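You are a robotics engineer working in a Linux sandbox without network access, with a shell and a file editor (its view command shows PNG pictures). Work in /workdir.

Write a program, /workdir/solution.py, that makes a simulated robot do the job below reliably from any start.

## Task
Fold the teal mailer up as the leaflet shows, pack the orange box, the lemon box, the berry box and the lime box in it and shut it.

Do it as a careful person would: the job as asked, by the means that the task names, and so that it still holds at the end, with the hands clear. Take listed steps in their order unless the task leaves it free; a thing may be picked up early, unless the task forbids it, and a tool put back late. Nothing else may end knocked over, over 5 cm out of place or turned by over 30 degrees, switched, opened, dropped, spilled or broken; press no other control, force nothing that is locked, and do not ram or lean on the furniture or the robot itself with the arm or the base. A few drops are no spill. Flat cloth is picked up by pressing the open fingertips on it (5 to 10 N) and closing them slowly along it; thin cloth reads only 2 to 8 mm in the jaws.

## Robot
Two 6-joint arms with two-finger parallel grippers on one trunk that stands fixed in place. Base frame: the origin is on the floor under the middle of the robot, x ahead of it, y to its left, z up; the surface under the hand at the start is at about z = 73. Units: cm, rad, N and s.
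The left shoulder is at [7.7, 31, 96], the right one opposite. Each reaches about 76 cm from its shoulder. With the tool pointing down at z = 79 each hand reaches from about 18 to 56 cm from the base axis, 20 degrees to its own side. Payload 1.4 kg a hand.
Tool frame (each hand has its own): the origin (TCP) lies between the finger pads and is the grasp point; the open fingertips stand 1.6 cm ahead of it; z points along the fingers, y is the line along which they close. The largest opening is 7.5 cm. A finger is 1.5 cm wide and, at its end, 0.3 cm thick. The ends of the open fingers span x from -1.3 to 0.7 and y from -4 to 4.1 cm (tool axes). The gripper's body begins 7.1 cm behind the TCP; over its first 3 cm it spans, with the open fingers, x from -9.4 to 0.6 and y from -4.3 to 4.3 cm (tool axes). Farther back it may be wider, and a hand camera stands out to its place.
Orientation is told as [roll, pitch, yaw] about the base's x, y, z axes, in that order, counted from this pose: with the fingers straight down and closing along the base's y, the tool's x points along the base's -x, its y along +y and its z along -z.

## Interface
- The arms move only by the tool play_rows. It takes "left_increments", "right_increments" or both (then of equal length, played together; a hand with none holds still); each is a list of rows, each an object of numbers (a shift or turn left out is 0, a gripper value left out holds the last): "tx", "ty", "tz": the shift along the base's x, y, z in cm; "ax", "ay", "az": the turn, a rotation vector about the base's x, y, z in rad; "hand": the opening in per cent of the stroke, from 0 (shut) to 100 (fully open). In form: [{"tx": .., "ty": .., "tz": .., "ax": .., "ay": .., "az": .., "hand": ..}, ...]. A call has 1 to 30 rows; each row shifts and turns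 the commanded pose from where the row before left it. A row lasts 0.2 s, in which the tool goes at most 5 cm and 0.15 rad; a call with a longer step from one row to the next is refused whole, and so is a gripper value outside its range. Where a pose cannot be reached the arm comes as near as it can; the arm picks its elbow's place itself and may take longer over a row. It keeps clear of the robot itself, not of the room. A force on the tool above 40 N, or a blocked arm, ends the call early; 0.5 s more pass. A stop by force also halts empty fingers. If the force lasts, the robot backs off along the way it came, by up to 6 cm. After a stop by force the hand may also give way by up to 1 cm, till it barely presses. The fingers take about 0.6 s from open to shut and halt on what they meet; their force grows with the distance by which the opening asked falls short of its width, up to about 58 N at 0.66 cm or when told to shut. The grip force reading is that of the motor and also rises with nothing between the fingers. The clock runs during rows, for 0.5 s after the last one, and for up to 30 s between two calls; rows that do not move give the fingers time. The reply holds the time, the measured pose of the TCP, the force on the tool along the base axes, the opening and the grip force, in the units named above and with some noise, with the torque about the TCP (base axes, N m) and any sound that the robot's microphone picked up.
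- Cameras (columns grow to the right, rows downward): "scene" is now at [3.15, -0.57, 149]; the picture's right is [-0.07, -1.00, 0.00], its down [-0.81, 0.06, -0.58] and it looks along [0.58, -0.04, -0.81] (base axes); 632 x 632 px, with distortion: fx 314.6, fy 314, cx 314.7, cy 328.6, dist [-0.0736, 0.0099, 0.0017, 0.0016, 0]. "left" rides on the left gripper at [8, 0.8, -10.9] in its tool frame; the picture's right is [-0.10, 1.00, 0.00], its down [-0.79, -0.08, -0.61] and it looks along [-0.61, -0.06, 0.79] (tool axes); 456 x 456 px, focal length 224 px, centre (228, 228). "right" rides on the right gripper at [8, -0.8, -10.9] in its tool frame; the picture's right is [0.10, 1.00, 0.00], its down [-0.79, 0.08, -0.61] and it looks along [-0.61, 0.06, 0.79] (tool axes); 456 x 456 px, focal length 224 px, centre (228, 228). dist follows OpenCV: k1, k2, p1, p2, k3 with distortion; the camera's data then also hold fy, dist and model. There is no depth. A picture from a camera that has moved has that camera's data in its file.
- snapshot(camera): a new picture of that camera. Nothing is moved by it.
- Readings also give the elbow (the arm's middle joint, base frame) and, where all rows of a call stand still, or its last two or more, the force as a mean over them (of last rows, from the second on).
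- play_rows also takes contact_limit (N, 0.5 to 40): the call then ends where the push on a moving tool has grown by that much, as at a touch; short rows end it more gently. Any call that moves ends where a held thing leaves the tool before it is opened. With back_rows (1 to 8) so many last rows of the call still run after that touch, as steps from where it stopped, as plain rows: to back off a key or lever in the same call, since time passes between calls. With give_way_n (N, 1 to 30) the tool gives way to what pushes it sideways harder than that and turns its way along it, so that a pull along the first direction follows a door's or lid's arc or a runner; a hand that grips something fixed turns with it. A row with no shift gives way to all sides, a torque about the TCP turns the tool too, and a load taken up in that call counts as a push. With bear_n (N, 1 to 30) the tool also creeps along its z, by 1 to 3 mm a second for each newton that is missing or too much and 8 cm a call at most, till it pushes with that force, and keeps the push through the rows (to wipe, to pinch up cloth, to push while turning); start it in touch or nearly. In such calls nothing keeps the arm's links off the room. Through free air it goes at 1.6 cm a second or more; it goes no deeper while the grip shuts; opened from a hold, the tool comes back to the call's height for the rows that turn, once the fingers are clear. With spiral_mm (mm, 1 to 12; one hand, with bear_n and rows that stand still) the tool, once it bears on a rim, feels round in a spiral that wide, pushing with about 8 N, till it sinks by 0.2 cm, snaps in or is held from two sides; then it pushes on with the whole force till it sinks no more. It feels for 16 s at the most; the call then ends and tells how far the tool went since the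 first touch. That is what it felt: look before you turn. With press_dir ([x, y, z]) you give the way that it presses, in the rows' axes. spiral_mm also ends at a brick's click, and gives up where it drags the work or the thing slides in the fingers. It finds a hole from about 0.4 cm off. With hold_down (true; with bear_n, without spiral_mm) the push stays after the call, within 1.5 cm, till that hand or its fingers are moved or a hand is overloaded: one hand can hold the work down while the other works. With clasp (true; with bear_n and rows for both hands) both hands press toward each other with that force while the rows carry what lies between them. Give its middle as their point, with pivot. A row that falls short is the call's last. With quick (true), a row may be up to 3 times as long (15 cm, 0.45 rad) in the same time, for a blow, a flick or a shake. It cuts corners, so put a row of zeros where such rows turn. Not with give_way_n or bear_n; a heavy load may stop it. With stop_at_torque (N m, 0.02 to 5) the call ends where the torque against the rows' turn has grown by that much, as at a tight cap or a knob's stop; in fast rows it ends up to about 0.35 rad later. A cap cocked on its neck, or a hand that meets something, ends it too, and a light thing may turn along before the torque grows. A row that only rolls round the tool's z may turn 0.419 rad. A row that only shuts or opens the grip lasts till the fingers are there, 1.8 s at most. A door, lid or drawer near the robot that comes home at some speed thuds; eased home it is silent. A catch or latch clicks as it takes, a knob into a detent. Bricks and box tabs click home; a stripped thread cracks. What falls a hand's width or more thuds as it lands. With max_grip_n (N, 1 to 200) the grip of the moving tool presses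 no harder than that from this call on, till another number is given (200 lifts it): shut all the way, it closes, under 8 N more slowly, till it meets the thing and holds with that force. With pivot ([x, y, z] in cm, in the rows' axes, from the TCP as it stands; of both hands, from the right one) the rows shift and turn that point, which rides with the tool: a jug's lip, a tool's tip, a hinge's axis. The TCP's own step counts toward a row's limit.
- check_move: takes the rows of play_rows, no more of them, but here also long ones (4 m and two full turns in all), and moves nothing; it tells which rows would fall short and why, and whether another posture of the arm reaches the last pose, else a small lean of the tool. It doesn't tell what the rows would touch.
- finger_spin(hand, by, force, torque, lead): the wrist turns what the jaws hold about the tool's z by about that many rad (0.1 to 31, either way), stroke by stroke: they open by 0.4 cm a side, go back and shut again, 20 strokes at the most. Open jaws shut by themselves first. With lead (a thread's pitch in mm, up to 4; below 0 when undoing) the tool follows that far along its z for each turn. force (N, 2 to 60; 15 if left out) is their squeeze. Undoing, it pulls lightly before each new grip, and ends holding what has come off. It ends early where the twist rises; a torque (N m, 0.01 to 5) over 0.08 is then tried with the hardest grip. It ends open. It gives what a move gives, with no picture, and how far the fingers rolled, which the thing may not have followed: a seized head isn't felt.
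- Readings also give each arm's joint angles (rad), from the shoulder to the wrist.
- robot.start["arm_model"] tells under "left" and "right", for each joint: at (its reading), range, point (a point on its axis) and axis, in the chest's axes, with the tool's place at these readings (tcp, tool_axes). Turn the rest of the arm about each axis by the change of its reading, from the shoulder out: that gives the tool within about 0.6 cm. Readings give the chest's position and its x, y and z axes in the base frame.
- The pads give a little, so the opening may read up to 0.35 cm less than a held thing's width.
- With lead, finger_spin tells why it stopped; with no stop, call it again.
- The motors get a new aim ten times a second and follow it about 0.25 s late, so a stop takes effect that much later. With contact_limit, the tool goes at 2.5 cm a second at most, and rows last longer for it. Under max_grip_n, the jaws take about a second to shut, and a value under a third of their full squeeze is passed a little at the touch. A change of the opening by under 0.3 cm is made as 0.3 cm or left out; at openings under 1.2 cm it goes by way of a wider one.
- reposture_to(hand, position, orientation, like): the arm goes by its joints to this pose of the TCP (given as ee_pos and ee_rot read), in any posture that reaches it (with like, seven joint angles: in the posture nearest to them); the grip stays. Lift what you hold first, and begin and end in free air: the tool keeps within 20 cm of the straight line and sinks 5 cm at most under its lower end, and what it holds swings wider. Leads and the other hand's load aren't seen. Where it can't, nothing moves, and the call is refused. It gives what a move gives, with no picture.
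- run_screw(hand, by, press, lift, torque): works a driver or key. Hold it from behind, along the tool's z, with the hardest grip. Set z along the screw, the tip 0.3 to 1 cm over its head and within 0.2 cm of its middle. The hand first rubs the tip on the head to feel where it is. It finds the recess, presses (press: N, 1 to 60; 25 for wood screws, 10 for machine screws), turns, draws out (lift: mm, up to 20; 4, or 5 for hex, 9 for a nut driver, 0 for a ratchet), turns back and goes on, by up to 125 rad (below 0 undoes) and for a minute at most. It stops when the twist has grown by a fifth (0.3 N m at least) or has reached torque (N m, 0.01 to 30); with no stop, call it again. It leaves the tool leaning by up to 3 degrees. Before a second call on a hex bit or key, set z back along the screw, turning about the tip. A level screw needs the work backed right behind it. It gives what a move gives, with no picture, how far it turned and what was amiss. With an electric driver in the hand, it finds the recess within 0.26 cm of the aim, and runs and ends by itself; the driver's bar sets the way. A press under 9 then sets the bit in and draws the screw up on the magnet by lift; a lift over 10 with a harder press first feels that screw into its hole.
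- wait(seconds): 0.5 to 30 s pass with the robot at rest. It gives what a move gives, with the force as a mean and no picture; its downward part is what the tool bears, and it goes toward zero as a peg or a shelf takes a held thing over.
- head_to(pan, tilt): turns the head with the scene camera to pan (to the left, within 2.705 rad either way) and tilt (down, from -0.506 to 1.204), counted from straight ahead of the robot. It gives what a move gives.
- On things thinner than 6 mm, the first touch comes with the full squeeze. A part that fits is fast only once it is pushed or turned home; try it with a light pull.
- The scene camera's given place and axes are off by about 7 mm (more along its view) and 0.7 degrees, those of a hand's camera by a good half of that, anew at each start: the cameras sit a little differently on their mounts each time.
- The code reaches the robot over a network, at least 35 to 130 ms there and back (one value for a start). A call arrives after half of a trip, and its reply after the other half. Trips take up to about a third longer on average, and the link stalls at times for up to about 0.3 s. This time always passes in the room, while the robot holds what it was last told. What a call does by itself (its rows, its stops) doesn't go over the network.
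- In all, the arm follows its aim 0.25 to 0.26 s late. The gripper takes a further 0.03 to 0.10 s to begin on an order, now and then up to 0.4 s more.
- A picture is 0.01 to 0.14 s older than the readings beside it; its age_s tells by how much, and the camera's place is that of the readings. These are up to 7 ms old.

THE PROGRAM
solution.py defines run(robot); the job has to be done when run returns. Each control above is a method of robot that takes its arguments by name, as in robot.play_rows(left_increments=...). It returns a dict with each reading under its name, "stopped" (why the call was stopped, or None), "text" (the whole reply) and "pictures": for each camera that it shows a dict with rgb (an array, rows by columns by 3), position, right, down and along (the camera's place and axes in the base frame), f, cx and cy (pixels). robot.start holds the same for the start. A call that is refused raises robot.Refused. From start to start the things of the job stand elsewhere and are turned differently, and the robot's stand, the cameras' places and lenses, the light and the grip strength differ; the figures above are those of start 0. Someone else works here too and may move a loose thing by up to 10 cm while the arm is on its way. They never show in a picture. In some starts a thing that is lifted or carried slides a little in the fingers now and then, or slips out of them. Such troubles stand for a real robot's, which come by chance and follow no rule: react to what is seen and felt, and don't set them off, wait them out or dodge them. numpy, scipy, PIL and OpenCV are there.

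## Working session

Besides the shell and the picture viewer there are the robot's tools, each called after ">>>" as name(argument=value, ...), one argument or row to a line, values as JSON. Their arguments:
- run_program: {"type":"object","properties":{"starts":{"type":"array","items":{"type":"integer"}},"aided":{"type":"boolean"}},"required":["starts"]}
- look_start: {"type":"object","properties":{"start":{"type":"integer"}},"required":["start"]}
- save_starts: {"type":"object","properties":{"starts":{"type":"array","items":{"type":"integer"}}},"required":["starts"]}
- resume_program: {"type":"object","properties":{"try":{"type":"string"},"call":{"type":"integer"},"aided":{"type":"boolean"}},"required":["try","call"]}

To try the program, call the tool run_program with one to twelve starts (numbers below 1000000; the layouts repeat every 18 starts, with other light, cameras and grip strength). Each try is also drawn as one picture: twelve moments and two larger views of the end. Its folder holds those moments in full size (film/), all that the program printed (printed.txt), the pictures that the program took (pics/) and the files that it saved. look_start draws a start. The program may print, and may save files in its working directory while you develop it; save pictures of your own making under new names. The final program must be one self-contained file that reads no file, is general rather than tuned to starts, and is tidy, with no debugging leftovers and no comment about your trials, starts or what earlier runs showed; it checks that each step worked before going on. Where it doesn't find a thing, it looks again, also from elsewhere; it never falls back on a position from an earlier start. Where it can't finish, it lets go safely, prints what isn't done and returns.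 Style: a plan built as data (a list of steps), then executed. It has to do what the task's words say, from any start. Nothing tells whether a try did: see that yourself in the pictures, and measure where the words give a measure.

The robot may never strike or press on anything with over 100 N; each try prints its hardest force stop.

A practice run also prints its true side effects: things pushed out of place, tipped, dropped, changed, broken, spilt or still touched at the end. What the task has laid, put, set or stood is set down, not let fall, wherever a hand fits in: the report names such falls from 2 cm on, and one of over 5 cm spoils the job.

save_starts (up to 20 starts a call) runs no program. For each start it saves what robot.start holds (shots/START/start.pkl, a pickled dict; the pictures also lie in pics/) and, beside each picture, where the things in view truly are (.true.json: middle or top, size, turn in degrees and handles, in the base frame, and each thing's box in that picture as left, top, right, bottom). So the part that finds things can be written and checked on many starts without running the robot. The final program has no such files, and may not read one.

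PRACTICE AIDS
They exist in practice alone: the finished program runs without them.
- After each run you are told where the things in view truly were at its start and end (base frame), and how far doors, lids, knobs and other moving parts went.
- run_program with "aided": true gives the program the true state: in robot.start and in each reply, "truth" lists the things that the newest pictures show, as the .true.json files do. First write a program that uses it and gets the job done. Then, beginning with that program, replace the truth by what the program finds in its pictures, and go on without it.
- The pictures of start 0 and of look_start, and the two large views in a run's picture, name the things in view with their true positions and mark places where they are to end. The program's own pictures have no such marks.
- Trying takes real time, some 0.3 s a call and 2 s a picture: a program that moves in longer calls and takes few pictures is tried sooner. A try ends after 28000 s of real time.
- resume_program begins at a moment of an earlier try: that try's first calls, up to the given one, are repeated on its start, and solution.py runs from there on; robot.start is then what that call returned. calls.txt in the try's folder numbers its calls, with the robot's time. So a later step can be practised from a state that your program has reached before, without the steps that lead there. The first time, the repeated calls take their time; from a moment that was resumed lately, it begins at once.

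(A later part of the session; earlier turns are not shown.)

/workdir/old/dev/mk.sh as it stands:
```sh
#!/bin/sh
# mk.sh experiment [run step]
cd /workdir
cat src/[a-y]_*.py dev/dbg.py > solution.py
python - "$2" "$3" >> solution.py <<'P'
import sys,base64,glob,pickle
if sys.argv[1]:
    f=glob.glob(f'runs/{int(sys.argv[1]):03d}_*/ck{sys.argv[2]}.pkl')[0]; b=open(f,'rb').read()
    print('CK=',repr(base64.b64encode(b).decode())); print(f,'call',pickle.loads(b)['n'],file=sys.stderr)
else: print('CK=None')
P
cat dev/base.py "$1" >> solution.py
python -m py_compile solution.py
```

```bash
cd /workdir && wc -l src/* && cat src/e_job.py
```

```text
  194 src/a_geom.py
  162 src/b_vision.py
  138 src/b_wstate.py
  134 src/b_xboxes.py
  311 src/c_robot.py
   53 src/d_cal.py
   74 src/d_watch.py
  454 src/e_job.py
  175 src/f_pack.py
  127 src/g_plan.py
 1822 total


# ---------------------------------------------------------------- poses at the mailer

OTHER = {"left": "right", "right": "left"}
EAR_STANDS = 74                         # least angle of an ear that a side can be rolled over
FOLLOW = 0.8                            # share of the fingers' way that a blank dragged by them goes
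GAP = 7.8                               # between the open fingertips

# Where a hand holds the card down: spot (u, v), stance, opening, force.
ON_FLOOR_FRONT = ((6, -2), (0, 38, 5, 90), 0, 15)
ON_FLOOR_BACK = ((6, 1.5), (0, 35, 12, 90), 0, 15)
ON_FLOOR_INSIDE = ((3.3, 0), (-90, 34, 16, 180), 0, 14)
ON_SIDE_FLAP = ((17.3, 0), (0, 38, 0, 90), STROKE, 22)

# Ways of a fingertip along a panel's outer face: crease angle, u, v, clearance, stance.
UNDER_LID = [(0, 8.6, 14.5, 0, -90, 0, 55, 180), (8, 7.8, 14.5, 0.3, -90, 0, 57, 180), (20, 6.5, 14.5, 0.9, -90, 0, 60, 180),
             (50, 5.5, 14, 1.0, -90, -5, 60, 180), (78, 5.3, 13.5, 0.4, -90, -8, 57, 180), (95, 5.3, 13, 0.3, -90, -5, 53, 180)]
BEHIND_BACK = [(62, 5, 11, 1.2, -90, -14, 60, 180), (90, 5, 11, 0.4, -90, -5, 55, 180),
               (105, 5, 11, 0.3, -90, -3, 51, 180), (125, 5, 11, 0.2, -90, 0, 45, 180), (151, 5, 11, 0.1, -90, 10, 35, 180)]
BEHIND_FRONT = [(15, 5, -8.8, 1.05, 0, 40, 31, 90), (35, 5, -8.6, 0.65, 0, 40, 35, 90), (55, 5, -8.5, 0.15, 0, 38, 36, 90),
                (95, 5, -8.4, 0.1, 0, 35, 25, 90), (130, 5, -8.4, 0.1, 0, 35, 18, 90), (159, 5, -8.6, 0.1, 0, 35, 15, 90)]
BEHIND_EAR = {
    "back": [(-22, 11.6, 5.8, 0.5, 187, -31, 8, -90), (0, 11.6, 5.8, 0.4, 187, -31, 8, -90),
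             (25, 11.6, 6.15, 0.4, 187, -31, -8, -90), (60, 11.4, 6.4, 0.3, 187, -29, -27, -90),
             (90, 11.3, 6.35, 0.3, 187, -27, -31, -90), (138, 11.3, 6.3, 0.4, 187, -24, -31, -90)],
    "front": [(-22, 11.6, -5.8, 0.5, 187, -24, 22, 90), (0, 11.6, -5.8, 0.4, 187, -24, 22, 90),
              (25, 11.5, -6.15, 0.4, 187, -24, 18, 90), (60, 11.2, -6.3, 0.3, 187, -24, 10, 90),
              (90, 10.9, -6.1, 0.3, 187, -24, 5, 90), (143, 10.9, -6.0, 0.4, 187, -24, 0, 90)]}
BEHIND_WALL = {"front": [(angle, 6, -8.6, 0.3, 0, 35, 20, 90) for angle in (55, 94)],
               "back": [(angle, 5.5, 8.9, 0.3, -90, -5, 55, 180) for angle in (55, 94)]}

# Rolling a side over: outer wall's angle, inner wall's angle to it, way along the inner wall, clearance,
# pitch, lean, and room between the second finger and the outer wall (jaws shut where it is below 0).
ROLL = [(3, 22, 1.9, 0.5, 0, 50, -9), (20, 32, 2.1, 0.35, 0, 50, -9), (50, 42, 2.6, 0.25, 8, 54, -9),
        (78, 55, 3.0, 0.15, 22, 52, -9), (81, 58, 3.05, 0.14, 24, 49, 0.6), (93, 72, 3.3, 0.1, 34, 36, 0.6),
        (92, 95, 3.3, 0.1, 38, 18, 0.1), (90, 125, 3.5, 0.1, 38, 3, 0), (90, 150, 3.9, 0.05, 38, 0, 0),
        (90, 162, 3.9, 0, 38, 0, 0)]
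ROUND_OUTER = [(0, 12, -1, 0.6, -90, 10, 55, 180), (45, 12, -1, 0.2, -90, 22, 50, 180), (70, 12.2, -1, 0.1, -90, 30, 40, 180),
               (90, 12.3, -1, 0.1, -90, 36, 28, 180)]

# Leading the tuck flap in: lid's angle, flap's angle, way along the flap, lean, force.
TUCK_IN = [(53, 72, 3, 5, 0.8), (53, 83, 3, 10, 1.3), (53, 95, 3.1, 17, 1.6), (53, 110, 3.2, 25, 1.7), (53, 126, 3.3, 32, 1.7),
           (58, 126, 3.3, 32, 1.7), (63, 124, 3.3, 32, 1.6), (68, 120, 3.2, 32, 1.5), (72, 114, 3.1, 32, 1.3), (75, 108, 3.1, 32, 1.2)]


def stays(angle):
    """The angle that a crease springs back to from this one."""
    return 0.6 * (angle - 15)


def outside(mailer, side, panel, u, v, clear):
    """A point off a panel's outer face and the direction into that face, as the hand on that side sees them."""
    rot, shift = mailer.frames()[panel]
    mirror = np.array([SIDES[side], 1, 1])
    point = mailer.local(rot @ (np.array([u, v, -clear]) * mirror) + shift)
    return point * mirror, rot[:, 2] @ mailer.axes * mirror


def arc(mailer, side, panel, keys, first, last, stiffness=0.0, gap=0):
    """Poses of a fingertip that follows a panel from one crease angle to another.

    It leans on the panel as hard as a crease of that stiffness (N cm per degree) pushes back.
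    """
    keys, poses, (_, crease, axis, _) = np.array(keys, float), [], PANELS[panel]
    for angle in np.linspace(first, last, 2 + int(abs(last - first) / 5)):
        u, v, clear, *stance = (np.interp(angle, keys[:, 0], column) for column in keys.T[1:])
        point, inward = outside(mailer.but({panel: angle}), side, panel, u, v, clear)
        point[2] = max(point[2], 0.3)
        lever = np.linalg.norm(np.cross([SIDES[side] * u, v, 0] - crease, axis))
        push = stiffness * max(angle - max(mailer[panel], stays(angle)), 0) / lever
        poses.append(Stance(mailer, side, *stance).at(point, push * inward, abs(gap), 0.8, -gap / 2))
    return poses


def roll_pose(mailer, side, outer, fold, along, clear, pitch, lean, room):
    """One finger on the inner side wall; the other one, once the jaws are open, outside the outer wall."""
    folded = mailer.but({f"{side} outer": outer, f"{side} rim": fold / 2, f"{side} inner": fold / 2})
    point, inward = outside(folded, side, f"{side} inner", 13.76 + along, -1.0, clear)
    point[2] = max(point[2], 0.3)
    gap = 0 if room < 0 else (SIDE_U + 0.1 + room - point[0]) / np.cos(np.radians(lean))
    return Stance(mailer, side, -90, pitch, lean, 180).at(point, inward * min(0.9, 0.3 + outer / 120), gap, 0.7, -gap / 2)


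def half_rolled(mailer, side):
    return mailer[f"{side} rim"] + mailer[f"{side} inner"] > 65


def flap_grip(mailer, side, panel, opening=0, pitch=45):
    """The jaws on both faces of a wing, or of the tuck flap."""
    upright = mailer.but({"back": 90, "lid": 0, panel: 0})
    u, height, pitch = (4.8, 16.66, 41) if panel == "tuck" else (LID_U + 2.1, 10.6, pitch)
    pose = Stance(upright, side, 0, pitch).at([u, HALF_V, height])
    (rot0, shift0), (rot, shift) = upright.frames()[panel], mailer.frames()[panel]
    return Pose(rot @ rot0.T @ (pose.tip - shift0) + shift, rot @ rot0.T @ pose.axes, opening=opening)


def straddle(mailer, side, panel, spot, stance, clear=0.1, least=0.0, force=0.0):
    """One finger at a spot on the outer face of a wing or the tuck flap, the other one on the lid."""
    stance = Stance(mailer, side, *stance)
    if panel != "tuck":
        stance.corner = -stance.corner
    point, inward = outside(mailer, side, panel, *spot, clear)
    rot, shift = mailer.frames()["lid"]
    gap = ((shift - stance.origin - stance.frame @ point) @ rot[:, 2] - 0.1) / (stance.across @ rot[:, 2])
    gap = max(gap, least)
    return stance.at(point, force * inward, gap, 0.7, -gap / 2)


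def over_wing(mailer, side, wing, lid, clear=0.15, least=0.0, force=0.0):
    folded, stance = mailer.but({f"{side} wing": wing, "lid": lid}), (20, 42, min(1.25 * lid, 52), 90)
    return straddle(folded, side, f"{side} wing", (LID_U + 2.7, 17.2 - lid / 60), stance, clear, least, force)


def over_tuck(mailer, lid, tuck, along, lean, force, clear=0.1):
    folded = mailer.but({"lid": lid, "tuck": tuck})
    return straddle(folded, "right", "tuck", (1.5, 19.47 + along), (0, 45, lean, 90), clear, 4.3 * (lid < 53), force)


def on_lid(mailer, lid, u, force=0.0):
    point, inward = outside(mailer.but({"lid": lid}), "left", "lid", u, 17.4, 0.15)
    return Stance(mailer, "left", 0, 51).at(point, force * inward, 0, 0.6)


def on_side_wall(mailer, side, opening=0):
    return Stance(mailer, side, -90, 43).at([EAR_U, -1.8, 3.4], opening=opening)


def beside(mailer, side, clear, height=0, force=0):
    """Both fingertips against the outside of a side wall."""
    return Stance(mailer, side, 0, 54).at([SIDE_U + 0.7 + clear, -0.8, 1.8 + height], (-force, 0, 0), 5.5, 0.8 + height / 4)


def box_grip(bottom, axes, pitch, height=0.8):
    """The jaws across a box with this middle of its underside and these axes, the camera toward its x."""
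    hand = axes @ tool_axes(0, pitch)
    return Pose(bottom + axes @ [0.4, 0, height] - 0.55 * np.clip(pitch / 10, -1, 1) * hand[:, 0], hand)


# ---------------------------------------------------------------- folding

class Folder(Watcher):
    """Slides the mailer about and folds its creases."""

    def approach(self, paths, **options):
        """Swing hands to the first poses of their paths, see that the mailer is still there, and go on."""
        self.rig.move_both({side: [path[0].swung()] for side, path in paths.items()}, **options)
        if not self.touching:
            self.confirm()
        self.touching |= set(paths)
        self.rig.move_both({side: path[1:] for side, path in paths.items()})
        self.rig.settle(*paths)

    def withdraw(self, *sides, opening=None):
        """Ease off, back the hands out along their fingers and take them to their lookouts."""
        goals = {side: self.rig.arms[side].goal for side in sides}
        self.rig.move_both({side: [goal.shifted(0, opening=opening)] * (3 if opening else 1)
                            + [goal.shifted(0.4 * UP), goal.shifted(0.4 * UP).backed(8)] for side, goal in goals.items()})
        self.touching -= set(sides)
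        self.look_out(*sides)

    @contextmanager
    def holding(self, side, spot, stance, opening, force):
        """Keep the card down with one hand."""
        stance, spot = Stance(self.mailer, side, *stance), np.r_[spot, 0.15]
        self.approach({side: [stance.at(spot, opening=opening).backed(8), stance.at(spot + UP)]})
        self.rig.move(side, stance.at(spot, -2 * UP, pace=0.4), stance.at(spot, -force * UP))
        yield
        self.withdraw(side)

    def pinch(self, side, grip, force):
        """Shut the jaws on both faces of a wall or a flap."""
        self.approach({side: [grip.backed(6), grip]})
        self.rig.move(side, *[grip.shifted(0, opening=0)] * 6, max_grip_n=force)

    @contextmanager
    def gripping(self, side):
        """Hold the mailer by a latched side wall."""
        self.pinch(side, on_side_wall(self.mailer, side, 3.2), 15)
        yield
        self.withdraw(side, opening=3)

    def stroke(self, goal, spots):
        """Press fingertips on these spots of the card and slide it toward a goal; it follows only in part."""
        mailer, ways = self.mailer, {}
        centre, swing = mailer.place(CENTRE), wrap(goal["yaw"] - mailer["yaw"])
        for side, spot in spots.items():
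            way = [centre + t * (goal.place(CENTRE) - centre) + about(UP, t * swing) @ (mailer.place(spot) - centre)
                   for t in np.linspace(0, 1 / FOLLOW, 7)]
            axes = self.rig.arms[side].easy_axes(way) if mailer["back"] < 10 else Stance(mailer, side, 0, 38).axes
            ways[side] = [Pose(point - (0.55 * axes[:, 0] if axes[2, 0] < -0.1 else 0), axes, opening=0) for point in way]
        self.approach({side: [way[0].shifted(7 * UP, opening=0), way[0].shifted(UP)] for side, way in ways.items()})
        self.rig.move_together({side: (
            [way[0].shifted(0, -2 * UP, pace=0.4), way[0].shifted(0, -8 * UP)],
            [b.shifted(0, -8 * UP + 3.5 * unit(b.tip - a.tip), pace=1.0) for a, b in zip(way, way[1:])],
            [way[-1].shifted(0, -8 * UP), way[-1], way[-1].shifted(7 * UP)]) for side, way in ways.items()})
        self.touching.clear()

    def slide(self, place):
        """Take the mailer one stroke nearer to one of its working places."""
        mailer, final = self.mailer, self.table.places[place]
        if mailer["tuck"] > 25 or mailer["lid"] > 20:
            goal, steps = final, [final["x"] - mailer["x"], final["y"] - mailer["y"], wrap(final["yaw"] - mailer["yaw"])]
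            self.approach({side: [beside(mailer, side, 4, 5), beside(mailer, side, 1.2)] for side in SIDES})
            self.rig.move_together({side: (
                [beside(mailer, side, 0), beside(mailer, side, 0, force=4)],
                [beside(mailer.moved(PLACE, np.multiply(steps, share)), side, 0, force=4) for share in (0.3, 0.6, 1, 1)],
                [beside(final, side, 1), beside(final, side, 4, 5)]) for side in SIDES})
            self.touching.clear()
        elif self.latched:
            with self.gripping("right"):
                self.rig.move("right", on_side_wall(final, "right").shifted(0, pace=0.7))
                self.rig.settle("right")
            goal = final
        else:
            goal = next_stop(mailer, final)
            swing, shift = wrap(goal["yaw"] - mailer["yaw"]), goal.place(CENTRE) - mailer.place(CENTRE)
            if mailer["back"] > 10:
                spots = {side: np.array([16.8 * sign, 0, 0.15]) for side, sign in SIDES.items()}
            elif np.linalg.norm(shift) > 4:
                side = "left" if (mailer.place(CENTRE) + shift / 2)[1] > 0 else "right"
                near = mailer.local([34, -6 * SIDES[side], TABLE_Z] - shift) - CENTRE
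                spots = {side: CENTRE + near * [1, 1, 0] * min(1, 5 / np.linalg.norm(near))}
            else:
                across = about(UP, -90 - mailer["yaw"] - swing / FOLLOW / 2)[:, 0]
                spots = {side: CENTRE + min(11, on_card(sign * across) - 1.5) * sign * across for side, sign in SIDES.items()}
            self.stroke(goal, spots)
        return {key: goal[key] for key in PLACE}

    def lift_edge(self, sides, panel, crease, way, length, least=8, target=45):
        """Raise a flat panel's edge: one finger stands on the card, the other one carries the edge round it.

        crease is the point (u, v) of the crease to work at, way the direction (degrees) from there to the edge.
        """
        rig, first = self.rig, np.clip(self.mailer[panel], 0, 15)
        out, gap, press = about(UP, way)[:, 0], GAP - 0.8, 14
        behind = gap - length * np.cos(np.radians(first))
        anchor, rate = np.r_[crease, 0.1] - behind * out, length / (length + behind)

        def pose(roll, gap, force, share=0.0, opening=None, lift=0.0, pace=2.0):
            """The hand rolled about the standing finger; the other one takes a share of the force."""
            along = np.cos(np.radians(roll - 1.2)) * out + np.sin(np.radians(roll - 1.2)) * UP
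            dip = max(pitch, np.interp(roll, (5, 25), (0, 28)))
            stance = Stance(self.mailer, "right", 0 if way % 180 else -90, dip, roll - 1.2, way)
            return stance.at(anchor + lift * UP + share * gap * along, -force * UP, opening, pace, out.sum() * gap * (share - 0.5))

        for pitch, side in itertools.product(range(least, 40, 4), sides):
            arm = rig.arms[side]
            if arm.reaches((pose(roll, GAP, 0, lift=lift) for roll in (0, 10, 20, 30) for lift in (0, 6)), 0.25):
                break
        self.rest(OTHER[side])
        self.approach({side: [pose(0, GAP, 0, opening=STROKE, lift=6), pose(0, GAP, 0, lift=0.7)]}, max_grip_n=9)
        rig.move(side, pose(0, GAP, 2, 0.5, pace=0.3), pose(0, GAP, press / 2, 0.3), pose(0, GAP, press, 0.3))
        rig.move(side, *[pose(0, gap, press, 0.3, gap - 2.8)] * 7)
        for angles in np.array_split(np.arange(first + 3, target + 1, 3.0), 3):
            path = []
            for angle in angles:
                roll = rate * (angle - first)
                gap = behind * np.cos(np.radians(roll)) + length * np.cos(np.radians(angle - roll))
                path.append(pose(roll, gap, min(press + roll, 21), 0, gap - 2.8))
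            rig.move(side, *path, holding=True)
            if arm.opening < gap - 2.2:
                break
        else:
            rig.wait(4)
        roll = min(roll, rate * max(stays(target) - first, 0))
        rig.move(side, pose(roll, gap, press), pose(roll, GAP, 6, 0, STROKE), pose(roll, GAP, 3), pose(roll, GAP, 0, lift=0.5),
                 pose(roll, GAP, 0, lift=4), pose(0, GAP, 0, lift=6))
        self.touching.clear()

    def sweep(self, side, panel, keys, stiffness, dwell, entry, mailer=None, gap=0):
        """Push a panel past its place, let the crease set, and ease it back; entry lists offsets to come in by."""
        mailer, frame = mailer or self.mailer, Stance(self.mailer, side).frame
        top = keys[-1][0]
        way = arc(mailer, side, panel, keys, max(keys[0][0], mailer[panel] - 20), top, stiffness, gap)
        self.approach({side: [way[0].shifted(frame @ offset, opening=gap) for offset in entry]})
        self.rig.move(side, *way)
        self.rig.wait(dwell)
        same_spot = [(key[0], *keys[-1][1:3], *key[3:]) for key in keys]
        way = arc(mailer, side, panel, same_spot, top, max(keys[0][0], stays(top) - 8), 0, gap)
        self.rig.move(side, *way, *(way[-1].shifted(frame @ offset) for offset in entry[::-1]))

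    def raise_back(self):
        """Slip a finger in under the raised wing and bring up the back wall by the lid."""
        rig, mailer, stance = self.rig, self.mailer, Stance(self.mailer, "right", -90, 0, 55, 180)
        with self.holding("left", *ON_FLOOR_FRONT):
            self.approach({"right": [stance.at([14.5, 14.5, 6], opening=0), stance.at([13.5, 14.5, 1])]})
            rig.move("right", stance.at([13.5, 14.5, 0.25], -UP, pace=0.4), stance.at([11, 14.5, 0.25], -UP, pace=0.6),
                     *arc(mailer, "right", "back", UNDER_LID, 0, 95, 0.15))
            rig.wait(2)
            rig.move("right", *arc(mailer, "right", "back", UNDER_LID, 95, 40))
        with self.holding("left", *ON_SIDE_FLAP):
            rig.move("right", *arc(mailer, "right", "back", UNDER_LID[:-1] + BEHIND_BACK[2:], 40, 151, 0.15))
            rig.wait(10)
            way = arc(mailer, "right", "back", BEHIND_BACK, 151, 73)
            rig.move("right", *way, way[-1].shifted(mailer.axes @ [9, 0, 2]))
            self.look_out("right")

    def crease_back(self):
        with self.holding("left", *ON_SIDE_FLAP):
            self.sweep("right", "back", BEHIND_BACK, 0.15, 10, [(8.8, -0.3, 0.3), (4, 0.2, 0.2)])
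            self.look_out("right")

    def crease_front(self):
        with self.holding("left", *ON_FLOOR_BACK):
            self.sweep("right", "front", BEHIND_FRONT, 0.15, 10, [(0, -1.4, 6), (0, -1.7, 0)], gap=4)
            self.look_out("right")

    def crease_ears(self, side):
        with self.holding(OTHER[side], *ON_FLOOR_INSIDE):
            for wall, keys in BEHIND_EAR.items():
                ear = f"{side} {wall} ear"
                if self.mailer[ear] < EAR_STANDS:
                    self.sweep(side, ear, keys, 0.045, 7, [(5.5, 0, 6.5), (2.5, 0, 1.5)], self.mailer.but({wall: 84}))
            self.look_out(side)

    def right_walls(self):
        """Push the front and back wall upright again where they lean outward."""
        with self.holding("left", *ON_SIDE_FLAP):
            for wall, entry in (("back", [(9.5, 0, 3), (4, 0, 1)]), ("front", [(3, -2, 5), (0, 0, 1)])):
                self.sweep("right", wall, BEHIND_WALL[wall], 0.15, 3, entry)
                self.look_out("right")

    def take_flap(self, side, panel, **options):
        self.pinch(side, flap_grip(self.mailer, side, panel, 4, **options), 8)

    def flatten_wing(self):
        """Bend the raised wing back level with the lid, out of the side wall's way."""
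        grips = [flap_grip(self.mailer.but({"right wing": angle, "back": back}), "right", "right wing", pitch=40)
                 for angle, back in ((0, 85), (-20, 88), (0, 86))]
        with self.holding("left", *ON_SIDE_FLAP):
            self.take_flap("right", "right wing", pitch=40)
            self.rig.move("right", *grips[:2])
            self.rig.wait(4)
            self.rig.move("right", grips[2])
            self.withdraw("right", opening=3)

    def latch_side(self, side):
        """Roll a side wall up and over the ears, squeeze it flat and press its tabs into the floor."""
        rig, mailer = self.rig, self.mailer
        low, keys = Stance(mailer, side, -90, 0, 50, 180), ROLL
        with self.holding(OTHER[side], *ON_FLOOR_INSIDE):
            if half_rolled(mailer, side):
                way, keys = arc(mailer, side, f"{side} outer", ROUND_OUTER, mailer[f"{side} outer"] - 15, 90, 0.1, -7), ROLL[6:]
                self.approach({side: [way[0].shifted(6 * UP + 2 * low.frame[:, 0], opening=7), way[0]]}, max_grip_n=10)
                rig.move(side, *way, roll_pose(mailer, side, *keys[0]))
            else:
                self.approach({side: [low.at([21.5, -1, 6], opening=0), low.at([20.5, -1, 1])]}, max_grip_n=10)
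                rig.move(side, low.at([20, -1, 0.3], -0.5 * UP, pace=0.4), low.at([17, -1, 0.3], -0.5 * UP, pace=0.6))
            for first, last in zip(keys, keys[1:]):
                between = [last] if first[-1] < 0 <= last[-1] else np.linspace(first, last, 6)[1:]
                rig.move(side, *(roll_pose(mailer, side, *key) for key in between))
            _, v, height = mailer.local(rig.arms[side].pose.tip)
            squeeze = Pose(mailer.place([EAR_U * SIDES[side], v, height]), rig.arms[side].goal.axes)
            clicks = rig.clicks
            for grip, down in ((7, 17), (9, 21), (9, 21)):
                if rig.clicks == clicks:
                    rig.move(side, *[squeeze.shifted(0.6 * UP, opening=1.6)] * 3)
                    rig.move(side, *[squeeze.shifted(0.6 * UP, opening=0)] * 7, max_grip_n=grip)
                    rig.move(side, squeeze.shifted(0, -down * UP, pace=0.15), *[squeeze.shifted(0, -down * UP)] * 4)
            rig.move(side, *[squeeze.shifted(-UP, opening=2.5)] * 3, squeeze, squeeze.backed(7))
        self.touching.clear()

    def crease_wing(self, side):
        """Fold a wing in, first by its faces, then squeezed toward the lid."""
        rig, mailer, wing = self.rig, self.mailer, f"{side} wing"
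        angle, lid, aside = mailer[wing], mailer["lid"], mailer.axes[:, 0] * 5 * SIDES[side] + UP
        with self.gripping(OTHER[side]):
            if angle < 45:
                self.take_flap(side, wing)
                rig.move(side, *(flap_grip(mailer.but({wing: angle}), side, wing) for angle in np.linspace(angle, 100, 8)[1:]))
                rig.wait(3)
                rig.move(side, *(flap_grip(mailer.but({wing: angle}), side, wing) for angle in (80, 60)))
                self.withdraw(side, opening=3)
                angle = 55
            first, last = (over_wing(mailer, side, angle, lid, 0.9, 4.6) for angle in (angle - 5, 80))
            self.approach({side: [first.shifted(aside, opening=first.opening), first]}, max_grip_n=6)
            rig.move(side, *(over_wing(mailer, side, angle, lid, 0.1, 4.6 * (angle < 108), 1.5) for angle in np.linspace(angle, 152, 14)))
            rig.wait(7)
            rig.move(side, *(over_wing(mailer, side, angle, lid, 0.1, 4.6 * (angle < 108)) for angle in (130, 110, 95)), last, last.shifted(aside))
            self.look_out(side)

    def crease_tuck(self):
        rig, mailer = self.rig, self.mailer

        def grips(first, last):
            return [flap_grip(mailer.but({"lid": lid, "tuck": tuck}), "right", "tuck") for lid, tuck in np.linspace(first, last, 10)]

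        with self.gripping("left"):
            self.take_flap("right", "tuck")
            rig.move("right", *grips((mailer["lid"], mailer["tuck"]), (-58, 130)))
            rig.wait(8)
            rig.move("right", *grips((-58, 130), (2, 70)))
            self.withdraw("right", opening=3)

    def lower_lid(self):
        """Keep both wings in and bring the lid down till they are between the side walls."""
        rig, mailer, lid = self.rig, self.mailer, self.mailer["lid"]
        aside = {side: mailer.axes[:, 0] * 5 * sign + UP for side, sign in SIDES.items()}
        first = {side: over_wing(mailer, side, 76, lid, 0.6, 4.4) for side in SIDES}
        self.approach({side: [pose.shifted(aside[side], opening=pose.opening), pose] for side, pose in first.items()})
        rig.move_both({side: [over_wing(mailer, side, 94, lid, 0.1, 4.4, 0.5),
                              *(over_wing(mailer, side, 94, angle, 0.1, 0, 0.5) for angle in np.linspace(lid, 58, 10)[1:])]
                       for side in SIDES})
        rig.wait(3)
        last = {side: over_wing(mailer, side, 84, 36, 0.6, 4) for side in SIDES}
        rig.move_both({side: [over_wing(mailer, side, 88, 48, 0.3, 3.5), pose, pose.shifted(aside[side])] for side, pose in last.items()})
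        self.touching.clear()

    def tuck_in(self):
        """With one hand behind the mailer, bend the tuck flap back and lead it down behind the front wall."""
        rig, mailer = self.rig, self.mailer
        lid, stop = mailer["lid"], Stance(mailer, "left", -90, 0, 60, 180)
        behind = [stop.at([10, 7.5, 7], opening=0), stop.at([4, 7, 2.4]), stop.at([-2, 6.8, 2])]
        self.approach({"left": behind})
        rig.move("left", stop.at([-2, 5.7, 2], pace=0.5))
        first = over_tuck(mailer, lid, 68, 3, 5, 0, 0.6)
        self.approach({"right": [first.shifted(mailer.axes @ [5, 0, 6], opening=first.opening), first.shifted(3 * UP), first]})
        rig.move("right", *(over_tuck(mailer, angle, 70, 3, 5, 0.5) for angle in np.linspace(lid, 52, 5)))
        extra = rig.follow("right", [over_tuck(mailer, *key) for key in TUCK_IN])
        pose = over_tuck(mailer, 74, 100, 2.6, 32, 0)
        rig.move("right", pose.shifted(0, extra * UP, pose.opening), pose.shifted(0, extra * UP, pose.opening + 1.5))
        self.withdraw("right")
        rig.move("left", *behind[::-1])
        self.touching.clear()

    def press_lid(self):
        mailer = self.mailer
        first = on_lid(mailer, mailer["lid"] - 8, 0)
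        self.approach({"left": [first.shifted(6 * UP, opening=0), first]})
        self.rig.move("left", *(on_lid(mailer, max(lid, mailer["lid"]), 0, force) for lid, force in ((76, 1), (83, 2), (90, 4), (90, 6))))
        self.rig.wait(5)
        self.rig.move("left", on_lid(mailer, 90, 0), on_lid(mailer, 90, 0).shifted(7 * UP))
        self.touching.clear()


def on_card(direction):
    """How far the flat blank reaches from its middle in a direction."""
    outlines = [outline[:, :2].astype(np.float32) for *_, outline in PANELS.values()]
    for reach in np.arange(5, 14, 0.5):
        point = tuple((CENTRE + reach * direction)[:2])
        if max(cv2.pointPolygonTest(outline, point, True) for outline in outlines) < -0.4:
            break
    return reach


def next_stop(mailer, final):
    """Where one stroke is to take the blank: toward its place first, then round."""
    swing, shift = np.clip(wrap(final["yaw"] - mailer["yaw"]), -35, 35), final.place(CENTRE) - mailer.place(CENTRE)
    if np.linalg.norm(shift) > 4 and mailer["back"] < 10:
        swing, shift = 0, shift * min(1, 10 / np.linalg.norm(shift))
    turned = mailer.but({"yaw": mailer["yaw"] + swing})
    x, y, _ = turned.origin + mailer.place(CENTRE) + shift - turned.place(CENTRE)
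    return turned.but({"x": x, "y": y})
```

```bash
cd /workdir && cat src/g_plan.py && cat src/f_pack.py && cat dev/mk.sh dev/peek.py
```

```text
# ---------------------------------------------------------------- the plan

class Job(Packer):
    def let_go(self):
        """Set down what is carried, open the jaws and take the hands away."""
        rig = self.rig
        if self.carrying and rig.arms[self.carrying].opening > 1:
            rig.lower(self.carrying)
        sides = [side for side, arm in rig.arms.items() if side in self.touching or arm.pose.tip[2] < TABLE_Z + 12]
        if sides:
            rig.free(sides)
        for side in SIDES:
            rig.aim_anew(side)
        self.touching.clear()
        self.carrying = None

    def look_again(self, expected):
        if expected is not None:
            self.see(expected)

    def look_at_all(self, expected):
        self.find_boxes()


Step = namedtuple("Step", "title action done expected needs tries", defaults=({}, (), 4))


def at_least(limits, ease):
    """A test that creases stand at these angles or beyond; it asks a little less after each further try."""
    return lambda job, tried: all(job.mailer[name] >= low - ease * max(tried - 1, 0) for name, low in limits.items())


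def survey(count):
    return Step("survey the table", (Job.survey,), lambda job, _: len(job.sightings) >= count, None)


def slide(place, slack=1.3):
    return Step("slide the mailer to its place", (Job.slide, place),
                lambda job, tried: offset(job.mailer, job.table.places[place]) < slack + tried / 10, {}, (CLEAR,), 14)


def fold(title, action, limits, expected, needs=(), tries=4, ease=2):
    return Step(title, action, at_least(limits, ease), expected, needs, tries)


CLEAR = Step("move the boxes aside", (Job.park,), lambda job, _: not job.in_the_way(), "boxes", (), 8)
WALLS = Step("set the walls upright", (Job.right_walls,), lambda job, tried: job.latched or tried, {"front": 86, "back": 84})


def ears(side):
    names = [f"{side} {wall} ear" for wall in ("front", "back")]
    return fold(f"fold the {side} ears in", (Job.crease_ears, side), dict.fromkeys(names, EAR_STANDS),
                {name: 88 for name in names} | {"front": 85, "back": 85}, (slide("upright"),))


def side_wall(side):
    inner, rim, outer = (f"{side} {part}" for part in ("inner", "rim", "outer"))
    lift = Step(f"lift the {side} side's edge", (Job.lift_edge, [side], inner, (13.5 * SIDES[side], -0.3), 90 - 90 * SIDES[side], 5.08, 32, 39),
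                lambda job, _: job.mailer[inner] + job.mailer[rim] + 2 * job.mailer[outer] > 11, {inner: 8, rim: 8}, (), 8)
    return Step(f"roll the {side} side over and latch it", (Job.latch_side, side),
                lambda job, _: side in job.latched,
                {outer: 90, rim: 90, inner: 90}, (slide("upright"), lift, WALLS))


PLAN = [
    survey(1),
    slide("first"),
    survey(2),
    CLEAR,
    fold("lift the front wall's edge", (Job.lift_edge, ["right"], "front", (3, -HALF_V), -90, 5.0),
         {"front": 15}, {"front": 18}, (slide("first", 2),), 10, 0.5),
    fold("lift the right wing's edge", (Job.lift_edge, ["right", "left"], "right wing", (LID_U, 15.8), 0, 4.12),
         {"right wing": 15}, {"right wing": 18}, (slide("flat", 2),), 10, 0.5),
    fold("raise the back wall", (Job.raise_back,), {"back": 52}, {"back": 85, "lid": 0, "right wing": 18}),
    fold("crease the back wall", (Job.crease_back,), {"back": 81}, {"back": 85, "lid": 0}),
    slide("upright"),
    fold("crease the front wall", (Job.crease_front,), {"front": 82}, {"front": 85}, (slide("upright"),)),
    ears("right"),
    ears("left"),
    Step("flatten the right wing", (Job.flatten_wing,), lambda job, _: job.mailer["right wing"] < 11, {"right wing": 3, "back": 84},
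         (slide("upright"),)),
    side_wall("right"),
    side_wall("left"),
    *(Step(f"pack the {name} box", (Job.pack, name), lambda job, _, name=name: name in job.packed, "all",
           (slide("upright"), CLEAR)) for name in BOXES),
    *(fold(f"fold the {side} wing in", (Job.crease_wing, side), {f"{side} wing": 78}, {f"{side} wing": 87, "lid": 0},
           (slide("upright"),)) for side in SIDES),
    fold("crease the tuck flap", (Job.crease_tuck,), {"tuck": 60}, {"tuck": 72, "lid": -10}, (slide("upright"),)),
    fold("lower the lid", (Job.lower_lid,), {"lid": 28}, {"lid": 35, "left wing": 88, "right wing": 88}, (slide("upright"),)),
    fold("lead the tuck flap in", (Job.tuck_in,), {"lid": 62, "tuck": 85}, {"lid": 66, "tuck": 103}),
    fold("press the lid shut", (Job.press_lid,), {"lid": 87}, {"lid": 91, "tuck": 88}),
]


def carry_out(job, step):
    """Do a step, and what it needs, until it is seen to be done."""
    for attempt in itertools.count():
        if step.done(job, attempt):
            return
        if attempt == step.tries:
            raise Trouble(f"could not {step.title}")
        for need in step.needs:
            carry_out(job, need)
        action, *arguments = step.action
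        more = {}
        try:
            more = action(job, *arguments) or {}
        except (Trouble, job.rig.robot.Refused) as trouble:
            print(f"{step.title}: {trouble}")
            job.let_go()
        if step.expected == "all" or isinstance(step.expected, dict):
            job.see(step.expected | more if isinstance(step.expected, dict) else {})
        if step.expected in ("all", "boxes"):
            job.find_boxes()


def run(robot):
    job = Job(robot)
    for number, step in enumerate(PLAN):
        try:
            carry_out(job, step)
        except (Trouble, robot.Refused) as trouble:
            print(f"Stopped: {trouble}. Not done: {'; '.join(step.title for step in PLAN[number:])}.")
            break
    job.rest(*SIDES)


# ---------------------------------------------------------------- packing

PITCH = 37          # of a hand that sets a box into the mailer
CARRY = 2.8         # height at which a box travels over the table
HOVER = 6           # height from which a hand comes down on a box


class Grip(namedtuple("Grip", "side pitch twist")):
    """A way to take a box; jaws that are twisted against it turn it as they shut."""

    def on(self, box):
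        return box_grip(box.bottom, box.axes @ about(UP, self.twist), self.pitch)


def area(mailer, us, vs):
    return mailer.place([(us[0], vs[0], 0), (us[1], vs[0], 0), (us[1], vs[1], 0), (us[0], vs[1], 0)])


class Packer(Folder):
    """Moves the boxes: out of the way while the mailer is folded, then into it."""

    def __init__(self, robot):
        super().__init__(robot)
        self.packed, self.carrying = {}, None

    def busy_cells(self):
        """The part of the table that the mailer and the hands working on it still need."""
        first, flat, upright = self.table.places.values()
        mailer, polygons = self.mailer, [area(upright, (-25.5, 25.5), (-5, 6)), area(upright, (-19, 19), (-11, 11))]
        if mailer["right outer"] > 45:
            return self.table.cover([area(mailer, (-15, 15), (-20, 10))], 0)
        if mailer["back"] < 45:
            polygons += [area(place, (-21, 21), (-11, 25)) for place in (first, flat)] + [area(flat, (0, 25.5), (8, 26))]
        way = [mailer]
        while mailer["back"] < 45 and offset(way[-1], first) > 0.1:
            goal = next_stop(way[-1], first)
            steps = [goal["x"] - way[-1]["x"], goal["y"] - way[-1]["y"], goal["yaw"] - way[-1]["yaw"]]
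            way += [way[-1].moved(PLACE, np.multiply(steps, share)) for share in (0.25, 0.5, 0.75, 1)]
        return self.table.cover(polygons, 0) | self.table.cover([o for stop in way for o in stop.outlines().values()], 2)

    def allows(self, grip, box):
        pose = grip.on(box)
        return self.table.has_room(pose) and self.rig.arms[grip.side].reaches([pose, pose.shifted(HOVER * UP)])

    def grips(self, box, pitches=(PITCH,), twists=(0,)):
        """The grips by which a box can be taken, best first."""
        sides = sorted(SIDES, key=lambda side: SIDES[side] * box.bottom[1])
        grips = (Grip(side, pitch, twist + half) for side, twist, pitch, half in itertools.product(sides, twists, pitches, (0, 180)))
        return (grip for grip in grips if self.allows(grip, box))

    def in_the_way(self):
        busy = self.busy_cells()
        return [name for name, box in self.boxes.items() if name not in self.packed and (
            (self.table.cover([footprint(box)], 0) & busy).any() or self.latched and not any(self.grips(box)))]

    def parking(self):
        """A box that is in the way, a grip on it, and a free spot from which it can be packed later."""
        for name in self.in_the_way():
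            found = self.parking_for(name)
            if found:
                return name, *found
        raise Trouble("there is no room for the boxes")

    def parking_for(self, name):
        box, middle = self.boxes[name], self.table.places["upright"]["y"]
        others = [footprint(other, (1, 2.5)) for key, other in self.boxes.items() if key != name and key not in self.packed]
        free = self.table.top & ~self.busy_cells() & ~self.table.cover(others, 0)
        spots = [Box(np.array([x, middle + sign * u, TABLE_Z]), about(UP, 180))
                 for x in np.arange(38, 60, 1.0) for u in np.arange(22, 37, 1.0) for sign in (-1, 1)]
        spots = [spot for spot in spots if free[self.table.cover([footprint(spot, (0.5, 0.5))], 0)].all()]
        spots.sort(key=lambda spot: spot.bottom[0] + abs(spot.bottom[1]) - 40 * (spot.bottom[1] * box.bottom[1] > 0))
        grips = list(itertools.islice(self.grips(box, (PITCH, 24, 12, 44, 0, -22), (0, 15, -15, 30, -30)), 6))
        for spot in spots[:150]:
            for grip, half in itertools.product(grips, (0, 180)):
                if self.allows(grip._replace(twist=half), spot) and any(self.grips(spot)):
                    return grip, grip._replace(twist=half).on(spot)
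        return None

    def find_boxes(self):
        """Find the boxes on the table; for those that do not show, look with the hands' cameras too."""
        self.rest(*SIDES)
        self.boxes = find_boxes(self.rig.look("scene"))
        for (x, y), side in itertools.product(((34, 26), (44, 12), (30, 38)), SIDES):
            if all(name in self.boxes or name in self.packed for name in BOXES):
                return
            self.rig.move(side, Pose([x, -y * SIDES[side], 98], tool_axes(180, 15), pace=None))
            self.boxes = find_boxes(self.rig.look("scene")) | find_boxes(self.rig.look(side)) | self.boxes
            self.rest(side)

    def take(self, name, grip):
        """Look at a box from close by, grip it and lift it."""
        rig, side, box = self.rig, grip.side, self.boxes[name]
        rig.move(side, self.lookout(side), grip.on(box).shifted(HOVER * UP, opening=STROKE, pace=None))
        view = rig.look(side)
        box, score = fit_lying(view, colour_maps(view), name, box, 1.6)
        if score < BOX_SHOWS:
            raise Trouble(f"the {name} box is not where it was")
        pose = grip.on(box)
        rig.move(side, pose.shifted(2.5 * UP, opening=5.6 + abs(wrap(grip.twist, 180)) / 17))
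        rig.settle(side)
        rig.move(side, pose.shifted(0, pace=1.0))
        rig.settle(side)
        rig.move(side, *[pose.shifted(0, opening=0)] * 8, max_grip_n=15)
        if abs(rig.arms[side].opening - BOX[1] + 0.1) > 0.4:
            raise Trouble(f"the {name} box is not in the jaws")
        self.carrying = side
        rig.move(side, pose.shifted(CARRY * UP), holding=True)

    def release(self, side, pose, opening, *way):
        self.rig.move(side, *[pose.shifted(0, opening=opening)] * 3, *way)
        self.carrying = None

    def park(self):
        """Move one of the boxes that are in the way."""
        name, grip, put = self.parking()
        rig, side = self.rig, grip.side
        self.take(name, grip)
        rig.move(side, *level_way(rig.arms[side], put.shifted(CARRY * UP)), holding=True)
        rig.settle(side)
        rig.move(side, put.shifted(0, -UP, pace=0.6), holding=True)
        self.release(side, put, 5, put.shifted(HOVER * UP))

    def berth(self):
        """For the next box: its place along the mailer, the place where it comes down, its tilt and its drop."""
        taken = sorted(self.packed.values())
        if len(taken) < 2:
            sign = 1 if taken and taken[0] < 0 else -1
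            return 5.35 * sign, 4.6 * sign, 13 * sign, 0
        low, high = max(zip(taken, taken[1:]), key=lambda pair: pair[1] - pair[0])
        if len(taken) == 2:
            return low + BOX[1] + 0.05, low + BOX[1] + 1.2, 0, 1.0
        return (low + high) / 2, (low + high) / 2, 0, 1.0

    def pack(self, name):
        rig, mailer = self.rig, self.mailer
        side, pitch, _ = grip = next(self.grips(self.boxes[name]))
        self.take(name, grip)
        u, entry, tilt, drop = self.berth()
        axes = mailer.axes @ about([0, 1, 0], -tilt) @ about(UP, -90)
        edge = np.sign(tilt) * BOX[1] / 2

        def over(u, v, height, pace=2.0):
            return box_grip(mailer.place([u - edge, v + 0.3, CARD + height]) + edge * axes[:, 1], axes, pitch).shifted(0, pace=pace)

        arm, sign = rig.arms[side], SIDES[side]
        rig.move(side, *level_way(arm, over(19 * sign, -1.5, CARRY)), over(14 * sign, -1.5, 6.2),
                 over(entry, -1, 6.2, 3), holding=True)
        rig.look(side)
        rig.move(side, over(entry, 0, 5.5), over(entry, 0, 2.3), holding=True)
        rig.settle(side)
        rig.move(side, over(entry, 0, 1, 0.5), over(u, 0, 1, 0.4), holding=True)
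        rig.settle(side)
        rig.move(side, over(u, 0, drop, 0.4), holding=True)
        self.release(side, over(u, 0, drop), 3.7, over(u - tilt / 28, 0, drop + 2.5, 1), over(u - tilt / 28, -2, drop + 7))
        self.packed[name] = u
        rig.look(side)


def offset(mailer, place):
    """How far a mailer is from a place, counting three degrees as a centimetre."""
    return max(abs(mailer["x"] - place["x"]), abs(mailer["y"] - place["y"]), abs(wrap(mailer["yaw"] - place["yaw"])) / 3)


def level_way(arm, last):
    """Poses on to one at about the same height, turning the way round that the arm's joints allow."""
    first, start, end = arm.goal, arm.wanted, arm.reach(last)
    poses = [arm.pose_at(start + share * (end - start)) for share in np.linspace(0, 1, 7)[1:]]
    for pose, share in zip(poses, np.linspace(0, 1, 7)[1:]):
        heading = [np.degrees(np.arctan2(p.axes[1, 1], p.axes[0, 1])) for p in (first, pose, last)]
        ends = [Pose(p.tip, about(UP, heading[1] - yaw) @ p.axes) for p, yaw in ((first, heading[0]), (last, heading[2]))]
        level = ends[0].toward(ends[1], share)
        pose.tip, pose.axes, pose.pace = level.tip, level.axes, 3.0
    return poses
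#!/bin/sh
# mk.sh CHEAT STOP [run_dir_prefix step] ; extra code in dev/extra.py if EXTRA is set
cd /workdir
cat src/[a-y]_*.py dev/rec.py dev/harness.py > solution.py
[ -n "$EXTRA" ] && cat $EXTRA >> solution.py
python3 - "$@" >> solution.py <<'P'
import sys,base64,glob,pickle,zlib
a=sys.argv; print('CHEAT=',a[1]); print('STOP=',a[2])
if len(a)>3:
    f=glob.glob(f'runs/{a[3]}/ck{a[4]}.pkl')[0]; b=open(f,'rb').read()
    print('CK=',repr(base64.b64encode(b).decode())); print(f,'call',pickle.loads(zlib.decompress(b))['n'],file=sys.stderr)
else: print('CK=None')
P
python3 -m py_compile solution.py
_move2=Rig.move
def move(rig,side,*poses,**o):
    if not TAG[0].startswith(PEEK[0]) or side not in PEEK[2]: return _move2(rig,side,*poses,**o)
    for k in range(0,len(poses),PEEK[1]):
        _move2(rig,side,*poses[k:k+PEEK[1]],**o); t={}; tag=TAG[0]; TAG[0]='peek'
        for c in PEEK[3]: rig.look(c); t.update(truth_of(rig.robot.last))
        TAG[0]=tag; a=rig.arms[side]; m=gauged(TRUTH)
        say('   ',rig.robot.n,side[0],m.local(a.pose.tip).round(1),((a.pose.tip-a.goal.tip)@m.axes).round(1),'o%.1f'%a.opening,(np.array(rig.reply[side+'_contact_force'])@m.axes).round(),brief({k:v for k,v in t.items() if len(PEEK)<5 or k in PEEK[4]}))
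Rig.move=move
```

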